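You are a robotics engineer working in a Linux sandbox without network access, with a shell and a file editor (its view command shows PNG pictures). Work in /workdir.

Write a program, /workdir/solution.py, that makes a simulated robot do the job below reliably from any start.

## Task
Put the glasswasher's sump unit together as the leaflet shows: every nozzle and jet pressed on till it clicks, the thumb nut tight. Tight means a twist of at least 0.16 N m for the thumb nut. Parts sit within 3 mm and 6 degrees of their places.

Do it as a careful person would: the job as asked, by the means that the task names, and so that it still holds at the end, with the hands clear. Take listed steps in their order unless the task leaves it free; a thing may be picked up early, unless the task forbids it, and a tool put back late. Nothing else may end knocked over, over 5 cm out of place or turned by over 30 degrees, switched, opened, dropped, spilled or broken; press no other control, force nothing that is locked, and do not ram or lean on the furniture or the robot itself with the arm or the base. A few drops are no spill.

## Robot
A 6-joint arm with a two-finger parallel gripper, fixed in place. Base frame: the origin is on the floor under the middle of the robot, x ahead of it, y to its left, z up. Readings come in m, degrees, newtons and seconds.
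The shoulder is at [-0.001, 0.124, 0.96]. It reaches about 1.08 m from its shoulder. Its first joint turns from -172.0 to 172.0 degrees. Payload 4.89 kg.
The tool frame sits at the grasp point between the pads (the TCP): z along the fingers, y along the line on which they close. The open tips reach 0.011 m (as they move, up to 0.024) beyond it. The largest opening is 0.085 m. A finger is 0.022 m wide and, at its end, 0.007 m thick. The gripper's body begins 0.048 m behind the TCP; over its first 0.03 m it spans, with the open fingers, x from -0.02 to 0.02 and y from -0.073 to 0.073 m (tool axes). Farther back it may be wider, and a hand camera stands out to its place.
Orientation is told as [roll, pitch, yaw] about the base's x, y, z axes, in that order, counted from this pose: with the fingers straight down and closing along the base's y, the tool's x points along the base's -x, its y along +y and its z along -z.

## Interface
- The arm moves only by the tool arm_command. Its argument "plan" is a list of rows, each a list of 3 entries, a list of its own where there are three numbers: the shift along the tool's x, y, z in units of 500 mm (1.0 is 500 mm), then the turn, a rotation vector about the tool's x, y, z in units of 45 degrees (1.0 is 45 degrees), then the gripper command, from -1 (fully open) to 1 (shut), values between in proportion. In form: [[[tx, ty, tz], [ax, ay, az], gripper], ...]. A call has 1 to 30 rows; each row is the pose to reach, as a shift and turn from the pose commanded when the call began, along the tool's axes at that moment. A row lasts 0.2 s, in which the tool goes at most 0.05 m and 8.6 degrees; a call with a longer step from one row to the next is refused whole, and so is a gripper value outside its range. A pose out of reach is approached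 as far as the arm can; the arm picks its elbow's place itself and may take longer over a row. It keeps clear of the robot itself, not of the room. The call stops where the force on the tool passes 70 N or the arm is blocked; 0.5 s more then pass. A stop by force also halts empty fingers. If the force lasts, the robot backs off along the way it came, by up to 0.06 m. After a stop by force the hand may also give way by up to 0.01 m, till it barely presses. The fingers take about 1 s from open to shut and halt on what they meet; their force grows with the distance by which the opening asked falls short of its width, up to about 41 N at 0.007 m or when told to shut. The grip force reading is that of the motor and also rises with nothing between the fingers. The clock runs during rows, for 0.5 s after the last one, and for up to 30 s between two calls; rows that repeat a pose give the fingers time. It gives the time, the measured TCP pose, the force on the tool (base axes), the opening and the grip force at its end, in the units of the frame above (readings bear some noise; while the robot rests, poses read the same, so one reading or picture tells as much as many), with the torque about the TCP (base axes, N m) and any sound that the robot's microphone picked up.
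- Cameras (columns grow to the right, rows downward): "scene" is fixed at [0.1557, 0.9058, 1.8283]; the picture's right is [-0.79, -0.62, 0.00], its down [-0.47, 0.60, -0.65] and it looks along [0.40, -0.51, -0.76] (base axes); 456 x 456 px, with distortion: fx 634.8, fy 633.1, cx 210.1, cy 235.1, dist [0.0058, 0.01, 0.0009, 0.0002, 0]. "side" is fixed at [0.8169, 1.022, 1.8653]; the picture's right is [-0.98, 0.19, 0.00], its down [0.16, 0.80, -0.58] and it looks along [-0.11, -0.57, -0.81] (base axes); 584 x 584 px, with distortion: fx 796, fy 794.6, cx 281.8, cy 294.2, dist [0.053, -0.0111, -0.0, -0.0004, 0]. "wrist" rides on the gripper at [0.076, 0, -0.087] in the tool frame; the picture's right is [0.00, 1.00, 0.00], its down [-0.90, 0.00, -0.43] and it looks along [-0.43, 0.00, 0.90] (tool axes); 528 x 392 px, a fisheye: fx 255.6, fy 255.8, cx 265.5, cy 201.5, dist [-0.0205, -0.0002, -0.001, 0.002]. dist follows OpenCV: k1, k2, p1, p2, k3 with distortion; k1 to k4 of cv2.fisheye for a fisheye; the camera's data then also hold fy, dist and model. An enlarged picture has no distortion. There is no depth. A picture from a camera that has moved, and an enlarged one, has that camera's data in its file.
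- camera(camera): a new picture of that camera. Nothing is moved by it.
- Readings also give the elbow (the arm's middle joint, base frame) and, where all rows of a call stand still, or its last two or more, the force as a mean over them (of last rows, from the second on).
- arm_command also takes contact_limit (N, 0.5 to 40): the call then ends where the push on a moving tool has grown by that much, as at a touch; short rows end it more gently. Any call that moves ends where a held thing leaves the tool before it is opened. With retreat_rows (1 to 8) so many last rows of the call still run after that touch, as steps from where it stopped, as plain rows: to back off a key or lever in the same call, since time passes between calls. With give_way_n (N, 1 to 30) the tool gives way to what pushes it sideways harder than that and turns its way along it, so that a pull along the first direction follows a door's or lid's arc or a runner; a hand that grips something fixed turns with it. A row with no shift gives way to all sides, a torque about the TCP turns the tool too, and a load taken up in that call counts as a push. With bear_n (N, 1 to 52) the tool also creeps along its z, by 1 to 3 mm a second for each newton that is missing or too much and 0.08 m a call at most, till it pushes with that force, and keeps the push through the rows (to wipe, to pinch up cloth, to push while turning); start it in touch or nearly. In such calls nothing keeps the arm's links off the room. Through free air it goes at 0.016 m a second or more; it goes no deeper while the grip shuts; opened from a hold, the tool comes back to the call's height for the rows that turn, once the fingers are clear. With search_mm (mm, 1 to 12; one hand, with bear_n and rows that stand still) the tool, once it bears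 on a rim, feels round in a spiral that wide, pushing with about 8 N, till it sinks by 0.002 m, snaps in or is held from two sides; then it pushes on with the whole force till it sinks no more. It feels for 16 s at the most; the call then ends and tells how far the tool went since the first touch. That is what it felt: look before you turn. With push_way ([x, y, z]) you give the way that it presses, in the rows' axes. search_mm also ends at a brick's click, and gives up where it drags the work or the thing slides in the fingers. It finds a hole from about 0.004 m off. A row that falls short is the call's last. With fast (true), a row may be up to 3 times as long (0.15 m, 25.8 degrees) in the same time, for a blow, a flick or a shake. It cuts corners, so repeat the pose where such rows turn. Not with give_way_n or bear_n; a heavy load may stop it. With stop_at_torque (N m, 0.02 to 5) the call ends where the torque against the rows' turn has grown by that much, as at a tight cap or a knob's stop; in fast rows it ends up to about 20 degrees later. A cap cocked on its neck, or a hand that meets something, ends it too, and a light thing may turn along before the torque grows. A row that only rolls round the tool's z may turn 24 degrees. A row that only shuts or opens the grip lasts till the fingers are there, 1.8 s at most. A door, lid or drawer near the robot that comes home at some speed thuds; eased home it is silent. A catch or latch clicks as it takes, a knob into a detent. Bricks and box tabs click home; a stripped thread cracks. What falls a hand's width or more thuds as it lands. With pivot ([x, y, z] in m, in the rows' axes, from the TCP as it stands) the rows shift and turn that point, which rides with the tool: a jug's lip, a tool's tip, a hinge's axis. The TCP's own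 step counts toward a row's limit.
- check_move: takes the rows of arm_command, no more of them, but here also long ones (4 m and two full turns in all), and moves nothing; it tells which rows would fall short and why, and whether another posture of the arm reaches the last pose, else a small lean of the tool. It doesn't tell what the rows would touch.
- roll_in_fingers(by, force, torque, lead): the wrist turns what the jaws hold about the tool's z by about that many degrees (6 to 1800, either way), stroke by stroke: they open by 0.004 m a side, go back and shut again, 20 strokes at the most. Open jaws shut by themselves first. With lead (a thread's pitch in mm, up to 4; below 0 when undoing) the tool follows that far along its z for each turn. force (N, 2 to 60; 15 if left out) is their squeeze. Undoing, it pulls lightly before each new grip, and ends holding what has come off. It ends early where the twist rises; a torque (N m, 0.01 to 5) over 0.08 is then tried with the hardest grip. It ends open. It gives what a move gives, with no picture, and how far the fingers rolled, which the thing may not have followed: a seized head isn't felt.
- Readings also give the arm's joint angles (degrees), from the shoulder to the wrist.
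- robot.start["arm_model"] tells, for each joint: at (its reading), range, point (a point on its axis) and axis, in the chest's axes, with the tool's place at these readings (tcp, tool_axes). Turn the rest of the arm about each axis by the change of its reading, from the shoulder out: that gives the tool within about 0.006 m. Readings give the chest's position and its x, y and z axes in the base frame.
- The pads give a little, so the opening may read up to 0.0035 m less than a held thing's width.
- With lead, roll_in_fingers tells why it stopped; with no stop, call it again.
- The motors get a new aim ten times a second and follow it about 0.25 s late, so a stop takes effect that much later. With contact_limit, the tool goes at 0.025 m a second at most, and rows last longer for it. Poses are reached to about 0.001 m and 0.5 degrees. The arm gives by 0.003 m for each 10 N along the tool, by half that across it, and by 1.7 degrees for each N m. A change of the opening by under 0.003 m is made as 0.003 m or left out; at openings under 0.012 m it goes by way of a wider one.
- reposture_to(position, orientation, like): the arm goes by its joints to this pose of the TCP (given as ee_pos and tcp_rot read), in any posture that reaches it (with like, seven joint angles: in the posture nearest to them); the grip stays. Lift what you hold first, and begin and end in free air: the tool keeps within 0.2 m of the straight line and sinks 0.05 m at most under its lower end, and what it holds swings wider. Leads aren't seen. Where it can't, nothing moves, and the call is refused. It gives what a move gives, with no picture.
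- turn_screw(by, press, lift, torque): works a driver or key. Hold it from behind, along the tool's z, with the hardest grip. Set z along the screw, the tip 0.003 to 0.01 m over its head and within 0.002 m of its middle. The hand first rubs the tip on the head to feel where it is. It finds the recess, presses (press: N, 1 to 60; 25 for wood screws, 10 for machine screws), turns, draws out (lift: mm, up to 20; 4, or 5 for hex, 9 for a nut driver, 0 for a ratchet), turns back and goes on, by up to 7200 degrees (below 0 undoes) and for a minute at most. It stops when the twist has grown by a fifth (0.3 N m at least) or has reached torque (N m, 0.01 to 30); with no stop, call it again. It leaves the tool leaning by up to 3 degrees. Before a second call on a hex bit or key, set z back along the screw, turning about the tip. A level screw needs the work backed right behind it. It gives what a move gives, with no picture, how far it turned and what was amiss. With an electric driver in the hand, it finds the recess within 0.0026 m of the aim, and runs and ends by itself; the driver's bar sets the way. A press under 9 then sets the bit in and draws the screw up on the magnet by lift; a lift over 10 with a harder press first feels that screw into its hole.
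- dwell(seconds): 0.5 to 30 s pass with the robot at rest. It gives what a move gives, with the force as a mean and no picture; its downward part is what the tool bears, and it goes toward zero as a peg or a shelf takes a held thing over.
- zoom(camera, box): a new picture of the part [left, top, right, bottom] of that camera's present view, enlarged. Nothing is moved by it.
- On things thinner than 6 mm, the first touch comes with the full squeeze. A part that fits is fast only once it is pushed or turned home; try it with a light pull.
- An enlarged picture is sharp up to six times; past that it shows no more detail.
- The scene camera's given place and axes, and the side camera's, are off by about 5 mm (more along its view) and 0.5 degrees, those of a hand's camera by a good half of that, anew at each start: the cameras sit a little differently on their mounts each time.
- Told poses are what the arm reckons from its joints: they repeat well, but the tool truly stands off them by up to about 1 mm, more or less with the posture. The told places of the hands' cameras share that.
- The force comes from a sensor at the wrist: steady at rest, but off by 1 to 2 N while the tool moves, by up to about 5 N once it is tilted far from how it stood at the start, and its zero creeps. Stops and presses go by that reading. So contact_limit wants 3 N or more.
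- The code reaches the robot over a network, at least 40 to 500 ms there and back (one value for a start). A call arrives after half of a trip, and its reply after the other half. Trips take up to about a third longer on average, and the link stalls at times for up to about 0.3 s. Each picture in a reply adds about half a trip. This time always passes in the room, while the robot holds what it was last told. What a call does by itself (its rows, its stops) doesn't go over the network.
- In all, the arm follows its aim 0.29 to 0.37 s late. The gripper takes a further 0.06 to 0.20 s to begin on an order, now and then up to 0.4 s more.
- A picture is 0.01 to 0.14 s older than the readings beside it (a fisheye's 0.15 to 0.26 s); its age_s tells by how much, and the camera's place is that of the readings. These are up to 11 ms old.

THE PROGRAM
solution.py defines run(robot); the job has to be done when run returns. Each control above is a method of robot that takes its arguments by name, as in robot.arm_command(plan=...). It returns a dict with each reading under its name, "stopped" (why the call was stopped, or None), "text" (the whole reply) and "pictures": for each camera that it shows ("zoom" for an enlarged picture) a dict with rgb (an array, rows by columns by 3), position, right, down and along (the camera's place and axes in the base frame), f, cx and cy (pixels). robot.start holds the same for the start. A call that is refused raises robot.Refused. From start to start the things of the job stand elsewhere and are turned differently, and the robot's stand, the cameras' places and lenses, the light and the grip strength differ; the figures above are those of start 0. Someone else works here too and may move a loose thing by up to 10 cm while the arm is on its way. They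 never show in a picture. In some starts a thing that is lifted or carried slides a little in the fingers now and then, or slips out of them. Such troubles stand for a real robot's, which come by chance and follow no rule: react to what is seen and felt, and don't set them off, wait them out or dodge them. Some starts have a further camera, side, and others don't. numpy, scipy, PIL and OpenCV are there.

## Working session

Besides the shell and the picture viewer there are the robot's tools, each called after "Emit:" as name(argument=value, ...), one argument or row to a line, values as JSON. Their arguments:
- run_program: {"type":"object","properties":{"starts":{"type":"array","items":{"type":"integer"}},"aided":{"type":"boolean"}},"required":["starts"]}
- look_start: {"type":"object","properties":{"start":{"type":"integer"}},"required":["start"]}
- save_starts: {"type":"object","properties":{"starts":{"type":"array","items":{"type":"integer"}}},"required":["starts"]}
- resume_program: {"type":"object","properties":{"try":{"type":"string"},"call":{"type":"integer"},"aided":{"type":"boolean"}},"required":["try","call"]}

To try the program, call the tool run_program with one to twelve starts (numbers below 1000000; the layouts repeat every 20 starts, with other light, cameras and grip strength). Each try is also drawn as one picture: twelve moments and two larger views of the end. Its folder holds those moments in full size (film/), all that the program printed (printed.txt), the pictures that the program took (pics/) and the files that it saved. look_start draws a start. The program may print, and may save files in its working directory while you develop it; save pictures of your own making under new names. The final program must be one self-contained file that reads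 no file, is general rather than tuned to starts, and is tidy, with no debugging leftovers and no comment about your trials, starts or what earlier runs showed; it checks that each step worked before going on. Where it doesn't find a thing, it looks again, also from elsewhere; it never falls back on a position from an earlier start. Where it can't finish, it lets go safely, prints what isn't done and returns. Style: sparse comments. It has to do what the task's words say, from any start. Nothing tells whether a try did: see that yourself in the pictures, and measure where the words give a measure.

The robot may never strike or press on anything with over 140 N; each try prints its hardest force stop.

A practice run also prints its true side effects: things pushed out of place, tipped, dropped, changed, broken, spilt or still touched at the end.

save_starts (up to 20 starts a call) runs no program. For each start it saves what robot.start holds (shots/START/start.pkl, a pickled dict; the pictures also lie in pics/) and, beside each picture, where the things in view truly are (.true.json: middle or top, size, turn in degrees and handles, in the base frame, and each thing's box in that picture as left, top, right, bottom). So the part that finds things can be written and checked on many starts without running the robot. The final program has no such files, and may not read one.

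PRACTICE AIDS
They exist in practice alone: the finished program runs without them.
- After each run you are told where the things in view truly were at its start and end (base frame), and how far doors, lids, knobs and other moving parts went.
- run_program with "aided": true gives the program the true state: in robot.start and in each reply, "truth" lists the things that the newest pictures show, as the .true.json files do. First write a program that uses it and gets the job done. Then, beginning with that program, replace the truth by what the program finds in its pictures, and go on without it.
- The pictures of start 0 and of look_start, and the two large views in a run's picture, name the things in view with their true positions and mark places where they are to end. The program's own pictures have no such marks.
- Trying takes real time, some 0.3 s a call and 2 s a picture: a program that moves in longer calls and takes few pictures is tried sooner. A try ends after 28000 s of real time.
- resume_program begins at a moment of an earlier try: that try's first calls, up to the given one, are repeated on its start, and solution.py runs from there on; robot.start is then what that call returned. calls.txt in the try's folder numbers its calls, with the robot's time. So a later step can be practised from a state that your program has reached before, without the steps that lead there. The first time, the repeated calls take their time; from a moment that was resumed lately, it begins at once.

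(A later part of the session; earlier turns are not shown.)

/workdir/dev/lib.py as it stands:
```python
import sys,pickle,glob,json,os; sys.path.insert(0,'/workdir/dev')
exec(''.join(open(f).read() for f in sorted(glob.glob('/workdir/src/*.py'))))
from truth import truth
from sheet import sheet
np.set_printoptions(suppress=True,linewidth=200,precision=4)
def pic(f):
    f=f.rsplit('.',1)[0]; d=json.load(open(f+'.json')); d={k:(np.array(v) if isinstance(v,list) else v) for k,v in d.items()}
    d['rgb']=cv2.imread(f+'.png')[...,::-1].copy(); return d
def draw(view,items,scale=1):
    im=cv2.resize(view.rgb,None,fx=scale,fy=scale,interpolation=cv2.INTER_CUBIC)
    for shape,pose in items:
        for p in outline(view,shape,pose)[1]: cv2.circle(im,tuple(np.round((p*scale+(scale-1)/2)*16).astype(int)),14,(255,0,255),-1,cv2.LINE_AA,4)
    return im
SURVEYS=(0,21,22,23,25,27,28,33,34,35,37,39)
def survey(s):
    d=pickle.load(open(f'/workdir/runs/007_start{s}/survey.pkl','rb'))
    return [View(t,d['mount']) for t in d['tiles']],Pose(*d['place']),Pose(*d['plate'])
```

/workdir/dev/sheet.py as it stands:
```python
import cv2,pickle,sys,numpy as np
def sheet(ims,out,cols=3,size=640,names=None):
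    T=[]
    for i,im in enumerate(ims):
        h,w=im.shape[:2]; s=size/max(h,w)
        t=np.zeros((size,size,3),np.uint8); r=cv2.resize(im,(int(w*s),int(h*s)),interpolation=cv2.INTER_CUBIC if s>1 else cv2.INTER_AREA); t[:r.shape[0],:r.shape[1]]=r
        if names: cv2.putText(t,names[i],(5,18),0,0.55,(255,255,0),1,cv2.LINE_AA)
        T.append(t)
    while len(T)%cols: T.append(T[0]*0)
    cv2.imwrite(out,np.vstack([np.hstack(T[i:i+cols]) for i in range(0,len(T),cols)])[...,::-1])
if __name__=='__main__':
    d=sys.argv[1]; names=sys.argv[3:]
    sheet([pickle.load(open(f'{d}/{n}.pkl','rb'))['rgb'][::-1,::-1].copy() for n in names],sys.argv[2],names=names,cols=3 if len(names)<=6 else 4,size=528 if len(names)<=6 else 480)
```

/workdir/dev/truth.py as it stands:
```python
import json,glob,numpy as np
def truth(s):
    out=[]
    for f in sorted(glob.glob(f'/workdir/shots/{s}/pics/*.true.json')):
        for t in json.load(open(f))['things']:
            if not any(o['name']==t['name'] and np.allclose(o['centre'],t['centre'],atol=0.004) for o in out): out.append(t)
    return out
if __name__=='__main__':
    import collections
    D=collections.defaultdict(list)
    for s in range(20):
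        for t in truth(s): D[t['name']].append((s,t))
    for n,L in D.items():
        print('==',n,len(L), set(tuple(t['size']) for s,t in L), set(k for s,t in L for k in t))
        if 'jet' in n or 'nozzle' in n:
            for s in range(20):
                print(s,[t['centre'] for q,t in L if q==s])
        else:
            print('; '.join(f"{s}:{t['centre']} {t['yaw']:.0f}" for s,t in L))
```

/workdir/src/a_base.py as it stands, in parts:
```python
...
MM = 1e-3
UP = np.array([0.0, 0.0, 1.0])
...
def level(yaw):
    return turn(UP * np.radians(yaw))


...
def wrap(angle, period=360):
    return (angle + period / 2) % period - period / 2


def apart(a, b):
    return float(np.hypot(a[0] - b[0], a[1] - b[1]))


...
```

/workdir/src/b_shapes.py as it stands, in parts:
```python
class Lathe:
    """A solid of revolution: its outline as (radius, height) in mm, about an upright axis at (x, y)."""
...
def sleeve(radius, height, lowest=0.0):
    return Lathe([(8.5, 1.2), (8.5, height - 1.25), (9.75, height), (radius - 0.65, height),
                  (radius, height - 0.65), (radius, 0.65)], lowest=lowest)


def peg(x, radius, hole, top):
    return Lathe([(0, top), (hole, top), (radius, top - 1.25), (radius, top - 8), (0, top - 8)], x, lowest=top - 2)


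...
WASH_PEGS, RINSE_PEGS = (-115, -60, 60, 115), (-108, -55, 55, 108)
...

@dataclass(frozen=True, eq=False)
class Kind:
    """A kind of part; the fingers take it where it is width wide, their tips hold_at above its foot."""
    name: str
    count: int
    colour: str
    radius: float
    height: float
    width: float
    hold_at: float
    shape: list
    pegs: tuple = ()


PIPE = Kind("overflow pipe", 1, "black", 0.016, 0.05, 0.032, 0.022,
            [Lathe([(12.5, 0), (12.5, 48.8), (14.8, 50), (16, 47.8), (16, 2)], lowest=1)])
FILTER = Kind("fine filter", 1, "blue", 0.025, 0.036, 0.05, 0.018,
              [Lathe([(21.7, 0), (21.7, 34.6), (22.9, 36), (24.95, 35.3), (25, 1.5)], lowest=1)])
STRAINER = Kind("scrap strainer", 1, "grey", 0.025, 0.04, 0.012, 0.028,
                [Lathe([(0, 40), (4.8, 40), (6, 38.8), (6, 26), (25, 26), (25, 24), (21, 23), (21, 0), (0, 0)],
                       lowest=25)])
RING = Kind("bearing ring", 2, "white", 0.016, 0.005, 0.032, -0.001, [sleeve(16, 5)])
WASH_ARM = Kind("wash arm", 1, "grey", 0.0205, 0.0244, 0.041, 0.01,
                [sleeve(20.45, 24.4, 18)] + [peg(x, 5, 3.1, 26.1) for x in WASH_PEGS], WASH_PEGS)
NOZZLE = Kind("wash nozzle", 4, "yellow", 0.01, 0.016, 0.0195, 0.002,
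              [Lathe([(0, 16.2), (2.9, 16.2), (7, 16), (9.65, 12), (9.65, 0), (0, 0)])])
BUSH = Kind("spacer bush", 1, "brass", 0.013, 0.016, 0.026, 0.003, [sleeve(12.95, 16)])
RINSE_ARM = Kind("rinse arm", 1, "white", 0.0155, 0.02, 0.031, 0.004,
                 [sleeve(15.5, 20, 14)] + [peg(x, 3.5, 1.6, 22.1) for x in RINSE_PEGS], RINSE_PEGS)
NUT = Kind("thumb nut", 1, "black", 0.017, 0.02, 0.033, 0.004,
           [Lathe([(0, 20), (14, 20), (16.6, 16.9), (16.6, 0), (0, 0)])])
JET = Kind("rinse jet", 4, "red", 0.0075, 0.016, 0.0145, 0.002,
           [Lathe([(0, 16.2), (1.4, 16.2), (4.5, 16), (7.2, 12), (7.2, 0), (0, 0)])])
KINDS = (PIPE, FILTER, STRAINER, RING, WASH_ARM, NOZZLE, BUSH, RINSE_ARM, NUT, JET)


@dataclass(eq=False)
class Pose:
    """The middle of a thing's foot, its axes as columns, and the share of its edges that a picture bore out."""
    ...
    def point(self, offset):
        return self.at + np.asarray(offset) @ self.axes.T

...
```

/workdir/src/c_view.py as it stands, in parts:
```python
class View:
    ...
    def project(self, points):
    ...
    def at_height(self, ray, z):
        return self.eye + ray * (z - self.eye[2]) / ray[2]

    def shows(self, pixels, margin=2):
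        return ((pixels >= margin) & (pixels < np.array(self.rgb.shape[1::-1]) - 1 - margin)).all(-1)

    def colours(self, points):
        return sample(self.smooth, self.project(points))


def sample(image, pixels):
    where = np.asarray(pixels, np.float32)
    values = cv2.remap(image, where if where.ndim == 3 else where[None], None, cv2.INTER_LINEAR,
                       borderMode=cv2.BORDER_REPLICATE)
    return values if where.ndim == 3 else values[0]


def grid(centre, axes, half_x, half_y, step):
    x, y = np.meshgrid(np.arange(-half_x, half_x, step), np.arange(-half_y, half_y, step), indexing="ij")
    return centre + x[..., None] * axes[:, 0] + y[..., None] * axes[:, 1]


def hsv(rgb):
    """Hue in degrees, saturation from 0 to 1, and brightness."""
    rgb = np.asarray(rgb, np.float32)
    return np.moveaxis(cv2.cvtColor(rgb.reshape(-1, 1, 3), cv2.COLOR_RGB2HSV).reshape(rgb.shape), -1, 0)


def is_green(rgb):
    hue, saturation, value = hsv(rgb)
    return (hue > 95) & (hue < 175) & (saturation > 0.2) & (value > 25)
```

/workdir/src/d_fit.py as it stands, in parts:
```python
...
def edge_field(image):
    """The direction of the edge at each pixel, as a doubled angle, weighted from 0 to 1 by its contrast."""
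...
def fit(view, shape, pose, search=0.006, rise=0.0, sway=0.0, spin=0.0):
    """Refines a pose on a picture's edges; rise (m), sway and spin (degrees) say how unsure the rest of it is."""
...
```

View /workdir/dev/a.png

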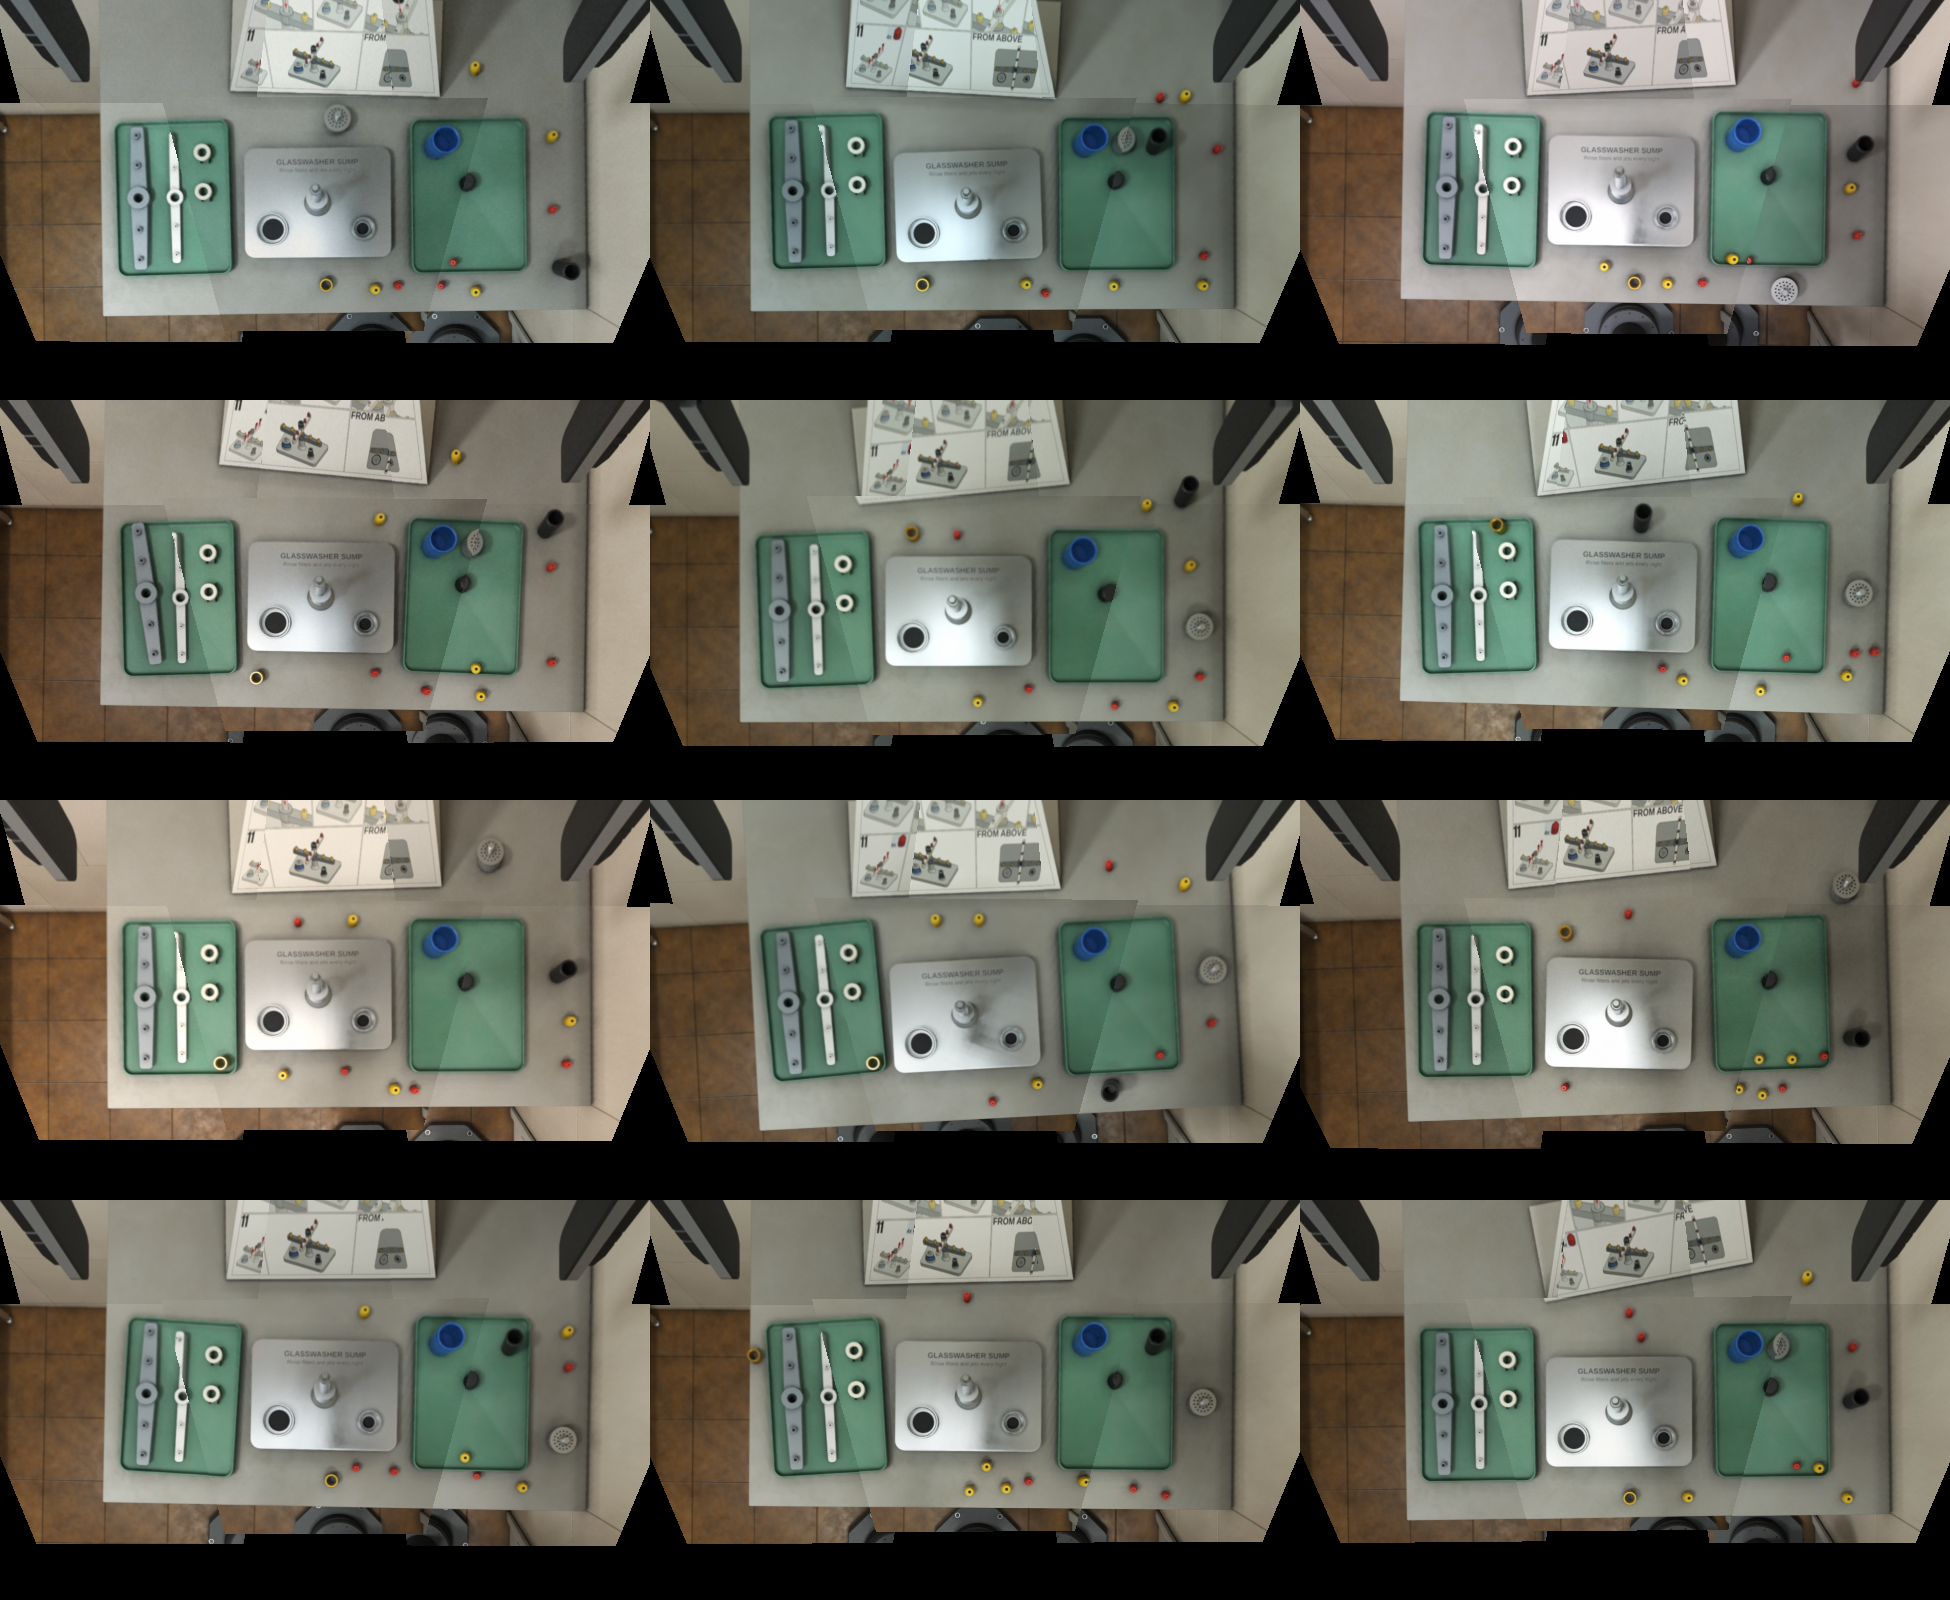

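```bash
cd /workdir && python3 - <<'E'
import re
s=open('src/b_shapes.py').read()
a=s.index('@dataclass(frozen=True, eq=False)'); b=s.index('KINDS = ')
s=s[:a]+'''@dataclass(frozen=True, eq=False)
class Kind:
    """A kind of part. Its colour shows on face, a ring given by two radii and a height in mm.
    The fingers take it where it is width wide, with their tips hold_at above its foot."""
    name: str
    count: int
    colour: str
    face: tuple
    radius: float
    height: float
    width: float
    hold_at: float
    shape: list
    pegs: tuple = ()


PIPE = Kind("overflow pipe", 1, "black", (12.5, 16, 50), 0.016, 0.05, 0.032, 0.022,
            [Lathe([(12.5, 0), (12.5, 48.8), (14.8, 50), (16, 47.8), (16, 2)], lowest=1)])
FILTER = Kind("fine filter", 1, "blue", (21.7, 25, 36), 0.025, 0.036, 0.05, 0.018,
              [Lathe([(21.7, 0), (21.7, 34.6), (22.9, 36), (24.95, 35.3), (25, 1.5)], lowest=1)])
STRAINER = Kind("scrap strainer", 1, "dotted", (6, 25, 26), 0.025, 0.04, 0.012, 0.028,
                [Lathe([(0, 40), (4.8, 40), (6, 38.8), (6, 26), (25, 26), (25, 24), (21, 23), (21, 0), (0, 0)],
                       lowest=25)])
RING = Kind("bearing ring", 2, "white", (9, 16, 5), 0.016, 0.005, 0.032, -0.003, [sleeve(16, 5)])
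WASH_ARM = Kind("wash arm", 1, "grey", (9, 20.4, 24.4), 0.0205, 0.0244, 0.041, 0.01,
                [sleeve(20.45, 24.4, 18)] + [peg(x, 5, 3.1, 26.1) for x in WASH_PEGS], WASH_PEGS)
NOZZLE = Kind("wash nozzle", 4, "yellow", (2.9, 9.3, 15), 0.01, 0.016, 0.0195, 0.003,
              [Lathe([(0, 16.2), (2.9, 16.2), (7, 16), (9.65, 12), (9.65, 0), (0, 0)])])
BUSH = Kind("spacer bush", 1, "brass", (9, 13, 16), 0.013, 0.016, 0.026, 0.003, [sleeve(12.95, 16)])
RINSE_ARM = Kind("rinse arm", 1, "white", (9, 15.5, 20), 0.0155, 0.02, 0.031, 0.004,
                 [sleeve(15.5, 20, 14)] + [peg(x, 3.5, 1.6, 22.1) for x in RINSE_PEGS], RINSE_PEGS)
NUT = Kind("thumb nut", 1, "black", (0, 16.4, 19), 0.017, 0.02, 0.033, 0.004,
           [Lathe([(0, 20), (14, 20), (16.6, 16.9), (16.6, 0), (0, 0)])])
JET = Kind("rinse jet", 4, "red", (1.4, 7, 15), 0.0075, 0.016, 0.0145, 0.003,
           [Lathe([(0, 16.2), (1.4, 16.2), (4.5, 16), (7.2, 12), (7.2, 0), (0, 0)])])
'''+s[b:]
open('src/b_shapes.py','w').write(s)
E
cat > src/e_spot.py <<'E'


def paint(colour, flat):
    """Where a top view with pixels of 1 mm has that colour."""
    hue, saturation, value = hsv(flat)
    shade = value / (cv2.medianBlur(value.astype(np.uint8), 91) + 1.0)
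    plain = (saturation < 0.3) & ~(is_green(flat) & (saturation > 0.24))
    if colour == "dotted":
        dots = value < 0.8 * np.min([cv2.morphologyEx(value, cv2.MORPH_CLOSE, line.astype(np.uint8)) for line in (
            np.ones((1, 7)), np.ones((7, 1)), np.eye(5), np.eye(5)[::-1])], 0)
        return plain & ndimage.binary_dilation(dots, iterations=5)
    return {"black": (shade < 0.62) & (saturation * value < 16),
            "white": plain & (shade > 1.15),
            "grey": plain & (shade > 0.7),
            "blue": (np.abs(hue - 215) < 22) & (saturation > 0.4),
            "yellow": (np.abs(hue - 48) < 14) & (saturation > 0.42),
            "brass": (np.abs(hue - 50) < 24) & (saturation > 0.3),
            "red": (np.abs(wrap(hue - 2)) < 14) & (saturation > 0.38)}[colour]


def candidates(view, kind, around, radius):
    """Places near around, and at its height, where the picture has a round face of the kind's size and colour."""
    inner, outer, height = kind.face
    points = grid(around, np.eye(3), radius + 0.04, radius + 0.04, MM)
    pixels = view.project(points + UP * height * MM)
    flat = sample(view.smooth, pixels)
    y, x = np.mgrid[-30:31, -30:31]
    r, angle = np.hypot(x, y), np.arctan2(y, x)
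    face = ((r >= inner) & (r < outer - 0.5)).astype(np.float32)
    rims = sum(np.exp(-0.5 * (r - rim) ** 2) for rim in (inner, outer) if rim)
    field = edge_field(flat)
    roundness = sum(cv2.filter2D(field[..., k], -1, rims * wave(2 * angle) / rims.sum())
                    for k, wave in enumerate((np.cos, np.sin)))
    painted = cv2.filter2D((paint(kind.colour, flat) & view.shows(pixels)).astype(np.float32), -1, face / face.sum())
    score = (roundness + 0.3 * painted) * (painted > 0.45) * (np.linalg.norm(points - around, axis=2) < radius)
    peaks = (score > 0.3) & (score == ndimage.maximum_filter(score, int(2 * outer)))
    return points[peaks][np.argsort(-score[peaks])][:kind.count + 3]


def bar_axes(view, kind, at):
    """Which way an arm with its hub at that place points, or None where no bar leaves the hub."""
    angles = np.radians(np.arange(0, 180, 0.5))[:, None, None]
    along = np.concatenate([np.cos(angles), np.sin(angles), 0 * angles], 2)
    spine = at + UP * (kind.height - 0.006) + along * np.outer([-1, 1], np.arange(0.028, 0.12, 0.004)).reshape(-1, 1)
    left, right, inner_left, inner_right = (np.log(view.colours(spine + np.cross(UP, along) * kind.radius * k) + 15)
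                                            for k in (0.8, -0.8, 0.25, -0.25))
    contrast = np.minimum(np.linalg.norm(inner_left - left, axis=2), np.linalg.norm(inner_right - right, axis=2))
    contrast -= np.linalg.norm(inner_left - inner_right, axis=2)
    score = np.mean(np.clip(contrast / 0.2, 0, 1) * view.shows(view.project(spine)), 1)
    score = ndimage.gaussian_filter1d(score, 2, mode="wrap")
    return level(score.argmax() / 2) if score.max() > 0.3 else None


def spot(view, kind, around, radius, floor):
    """The upright parts of that kind within radius of around; floor gives the height on which a thing stands."""
    found = []
    for at in candidates(view, kind, around, radius):
        at = view.at_height(at + UP * kind.height - view.eye, floor(at, kind) + kind.height) - UP * kind.height
        axes = bar_axes(view, kind, at) if kind.pegs else np.eye(3)
        if axes is not None:
            pose = fit(view, kind.shape, Pose(at, axes), 0.004, spin=2 if kind.pegs else 0)
            rim = pose.point(np.array([[1, 0, 0], [0, 1, 0], [-1, 0, 0], [0, -1, 0]]) * kind.radius + UP * kind.height)
            if view.shows(view.project(rim)).all():
                found.append(pose)
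    return sorted(found, key=lambda pose: -pose.quality)
E
cat > dev/t.py <<'E'
from lib import *
import collections,time
T=collections.defaultdict(list); F=collections.defaultdict(list)
for s in SURVEYS:
    tiles,place,plate=survey(s); tr=truth(s%20); t0=time.time()
    def floor(at,kind):
        t=min(tr,key=lambda t:apart(t['centre'],at))
        return t['foot_top_z'][0] if apart(t['centre'],at)<0.02 else 0.726 if kind is NUT else 0.72
    got=collections.defaultdict(list)
    for i,v in enumerate(tiles):
        c=place.point([(-0.07,0.17)[i%2],(i//2-1)*0.35,0.003])
        for k in KINDS:
            for p in spot(v,k,c,0.3,floor):
                t=min(tr,key=lambda t:apart(t['centre'],p.at)); d=apart(t['centre'],p.at)
                if t['name']==k.name and d<0.005: got[id(t)].append((p.quality,d))
                else: F[k.name].append((round(p.quality,2),s,i,t['name'] if d<0.03 else ((p.at-place.at)@place.axes)[:2].round(2).tolist()))
    for t in tr[:]:
        if t['name']!='sump plate': T[t['name']].append((*max(got[id(t)],default=(0,0)),s))
print(time.time()-t0)
for k in KINDS:
    print(k.name,[(round(float(q),2),round(d*1000,1),s) for q,d,s in sorted(T[k.name])[:6]])
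    print('   F',len(F[k.name]),[(float(f[0]),)+f[1:] for f in sorted(F[k.name],key=lambda f:-f[0])[:(40 if k is NUT else 10)]])
E
python3 dev/t.py
```

```text
23.259390830993652
overflow pipe [(0.67, 1.2, 25), (0.76, 0.1, 34), (0.77, 0.3, 35), (0.81, 1.4, 33), (0.82, 1.4, 23), (0.82, 1.4, 0)]
   F 129 [(0.7900000214576721, 34, 0, [0.03, -0.29]), (0.7699999809265137, 27, 0, [0.02, -0.29]), (0.75, 21, 0, [0.03, -0.28]), (0.7400000095367432, 37, 0, [0.03, -0.28]), (0.7300000190734863, 0, 0, [0.02, -0.28]), (0.7300000190734863, 25, 0, [0.0, -0.26]), (0.7099999785423279, 22, 0, [0.04, -0.28]), (0.7099999785423279, 39, 0, [0.02, -0.29]), (0.699999988079071, 34, 2, [-0.08, -0.07]), (0.6899999976158142, 35, 0, [0.03, -0.29])]
fine filter [(0.8, 1.6, 33), (0.81, 0.7, 25), (0.82, 0.9, 28), (0.83, 0.6, 21), (0.85, 0.3, 35), (0.85, 0.6, 23)]
   F 0 []
scrap strainer [(0.0, 0, 25), (0.0, 0, 28), (0.71, 1.0, 22), (0.77, 1.8, 33), (0.84, 1.0, 21), (0.84, 1.3, 27)]
   F 0 []
bearing ring [(0.8, 0.8, 25), (0.81, 1.0, 28), (0.82, 1.3, 25), (0.84, 1.4, 33), (0.84, 0.6, 35), (0.85, 1.2, 27)]
   F 225 [(0.9399999976158142, 23, 4, 'rinse arm'), (0.9200000166893005, 27, 4, 'rinse arm'), (0.9200000166893005, 34, 4, 'rinse arm'), (0.9200000166893005, 37, 4, 'rinse arm'), (0.9200000166893005, 39, 4, 'rinse arm'), (0.8899999856948853, 22, 4, 'rinse arm'), (0.8799999952316284, 0, 4, 'rinse arm'), (0.8799999952316284, 21, 4, 'rinse arm'), (0.8799999952316284, 35, 4, 'rinse arm'), (0.8600000143051147, 33, 4, 'rinse arm')]
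wash arm [(0.7, 0.9, 25), (0.77, 1.5, 28), (0.79, 1.2, 33), (0.8, 1.5, 21), (0.8, 0.4, 35), (0.81, 1.9, 22)]
   F 37 [(0.5199999809265137, 21, 0, 'scrap strainer'), (0.4699999988079071, 27, 4, 'rinse arm'), (0.46000000834465027, 34, 4, 'rinse arm'), (0.46000000834465027, 39, 3, [0.38, -0.06]), (0.4399999976158142, 21, 1, 'scrap strainer'), (0.4399999976158142, 23, 4, 'rinse arm'), (0.4399999976158142, 27, 3, [0.37, -0.05]), (0.41999998688697815, 0, 4, 'rinse arm'), (0.41999998688697815, 0, 5, 'rinse arm'), (0.41999998688697815, 27, 5, 'rinse arm')]
wash nozzle [(0.66, 1.6, 21), (0.66, 1.0, 25), (0.71, 0.7, 35), (0.74, 0.4, 39), (0.76, 0.3, 34), (0.76, 1.0, 0)]
   F 55 [(0.6700000166893005, 27, 3, [0.42, 0.07]), (0.6600000262260437, 21, 2, 'spacer bush'), (0.6600000262260437, 25, 4, 'spacer bush'), (0.6600000262260437, 37, 4, 'spacer bush'), (0.6499999761581421, 37, 3, [0.43, 0.13]), (0.6399999856948853, 34, 3, [0.44, 0.15]), (0.6299999952316284, 0, 3, [0.41, 0.08]), (0.6200000047683716, 27, 4, 'spacer bush'), (0.6100000143051147, 0, 2, 'spacer bush'), (0.6100000143051147, 22, 2, 'spacer bush')]
spacer bush [(0.8, 0.8, 39), (0.8, 0.6, 0), (0.8, 0.1, 23), (0.82, 1.1, 33), (0.83, 2.0, 21), (0.83, 1.8, 22)]
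   F 197 [(0.5799999833106995, 27, 0, 'wash nozzle'), (0.5400000214576721, 23, 2, 'wash nozzle'), (0.5400000214576721, 25, 1, 'wash nozzle'), (0.5299999713897705, 0, 0, 'wash nozzle'), (0.5299999713897705, 0, 0, 'wash nozzle'), (0.5299999713897705, 25, 0, 'wash nozzle'), (0.5299999713897705, 34, 0, 'wash nozzle'), (0.5199999809265137, 22, 2, 'wash nozzle'), (0.5199999809265137, 23, 0, 'wash nozzle'), (0.5199999809265137, 27, 1, 'wash nozzle')]
rinse arm [(0.7, 1.1, 25), (0.73, 2.0, 28), (0.73, 0.6, 35), (0.74, 1.5, 0), (0.75, 1.1, 33), (0.75, 0.6, 21)]
   F 36 [(0.4699999988079071, 21, 0, 'scrap strainer'), (0.3700000047683716, 21, 1, 'scrap strainer'), (0.3499999940395355, 27, 3, [0.34, -0.2]), (0.3400000035762787, 25, 3, [0.23, -0.17]), (0.3199999928474426, 23, 3, [0.24, -0.17]), (0.3100000023841858, 34, 3, [0.27, -0.17]), (0.3100000023841858, 34, 3, [0.25, 0.02]), (0.30000001192092896, 27, 3, [0.23, -0.04]), (0.28999999165534973, 21, 3, [0.2, -0.15]), (0.28999999165534973, 33, 3, [0.22, -0.16])]
thumb nut []
   F 148 [(0.9300000071525574, 27, 1, [0.03, -0.29]), (0.9200000166893005, 23, 1, [0.03, -0.27]), (0.9200000166893005, 37, 1, [0.03, -0.28]), (0.9200000166893005, 39, 1, [0.02, -0.29]), (0.9100000262260437, 0, 1, [0.03, -0.28]), (0.8899999856948853, 21, 1, [0.03, -0.28]), (0.8899999856948853, 35, 1, [0.03, -0.29]), (0.8600000143051147, 22, 1, [0.04, -0.28]), (0.8500000238418579, 28, 1, [0.03, -0.28]), (0.8399999737739563, 23, 2, [-0.05, -0.08]), (0.8399999737739563, 33, 1, [0.03, -0.28]), (0.8299999833106995, 25, 1, [0.01, -0.26]), (0.8299999833106995, 34, 1, [0.03, -0.29]), (0.8199999928474426, 35, 0, 'overflow pipe'), (0.8100000023841858, 23, 0, [0.03, -0.27]), (0.8100000023841858, 37, 0, 'overflow pipe'), (0.800000011920929, 22, 0, 'overflow pipe'), (0.800000011920929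, 27, 2, 'overflow pipe'), (0.800000011920929, 34, 0, [0.03, -0.29]), (0.7900000214576721, 23, 0, 'overflow pipe'), (0.7900000214576721, 27, 0, [0.03, -0.29]), (0.7900000214576721, 28, 0, 'overflow pipe'), (0.7799999713897705, 25, 1, 'overflow pipe'), (0.7799999713897705, 35, 0, [0.03, -0.29]), (0.7799999713897705, 39, 0, [0.02, -0.29]), (0.7699999809265137, 0, 2, [-0.06, -0.08]), (0.7699999809265137, 37, 0, [0.03, -0.28]), (0.7699999809265137, 39, 2, [-0.08, -0.08]), (0.7599999904632568, 21, 0, [0.03, -0.28]), (0.7599999904632568, 22, 0, [0.04, -0.28]), (0.7599999904632568, 25, 0, [0.01, -0.26]), (0.7599999904632568, 28, 0, [0.03, -0.28]), (0.75, 21, 0, 'overflow pipe'), (0.75, 21, 2, [-0.07, -0.07]), (0.75, 34, 2, [-0.08, -0.08]), (0.75, 37, 2, [-0.05, -0.08]), (0.7400000095367432, 22, 2, [-0.04, -0.08]), (0.7300000190734863, 0, 0, [0.03, -0.28]), (0.7300000190734863, 27, 2, [-0.05, -0.08]), (0.7300000190734863, 33, 2, [-0.08, -0.07])]
rinse jet [(0.69, 1.0, 35), (0.76, 1.6, 33), (0.82, 1.6, 22), (0.83, 2.9, 33), (0.83, 0.7, 39), (0.83, 1.8, 21)]
   F 36 [(0.9300000071525574, 39, 1, [0.1, -0.45]), (0.8999999761581421, 21, 1, [0.2, -0.37]), (0.8899999856948853, 37, 0, [-0.19, -0.38]), (0.8700000047683716, 25, 2, [-0.18, -0.11]), (0.8600000143051147, 23, 0, [-0.13, -0.45]), (0.8500000238418579, 27, 0, [-0.11, -0.46]), (0.8500000238418579, 39, 0, [0.1, -0.45]), (0.8399999737739563, 0, 2, [-0.17, -0.15]), (0.8199999928474426, 33, 0, [-0.05, -0.47]), (0.8100000023841858, 35, 2, [-0.14, -0.06])]
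```

```bash
cd /workdir && cat > dev/t.py <<'E'
from lib import *
ims=[];names=[]
for s in (0,22,25,28,35,37):
    tiles,place,plate=survey(s); tr=truth(s%20)
    L=[(np.array([*t['centre'][:2],t['foot_top_z'][1]]),t['name']) for t in tr if t['name'] in('overflow pipe','scrap strainer','spacer bush')]+[(place.point([0.025,-0.28,0.026]),'nut')]
    for c,n in L:
        k=0
        for v in tiles:
            if v.shows(v.project(c),25) and k<2:
                k+=1; f=v.colours(grid(c,np.eye(3),0.04,0.04,MM)); ims.append(np.clip(f*1.3,0,255).astype(np.uint8)); names.append(f'{s} {int(f[38:42,38:42].mean())}')
sheet(ims,'dev/a.png',9,180,names)
E
python3 dev/t.py
```

```text
(no output)
```

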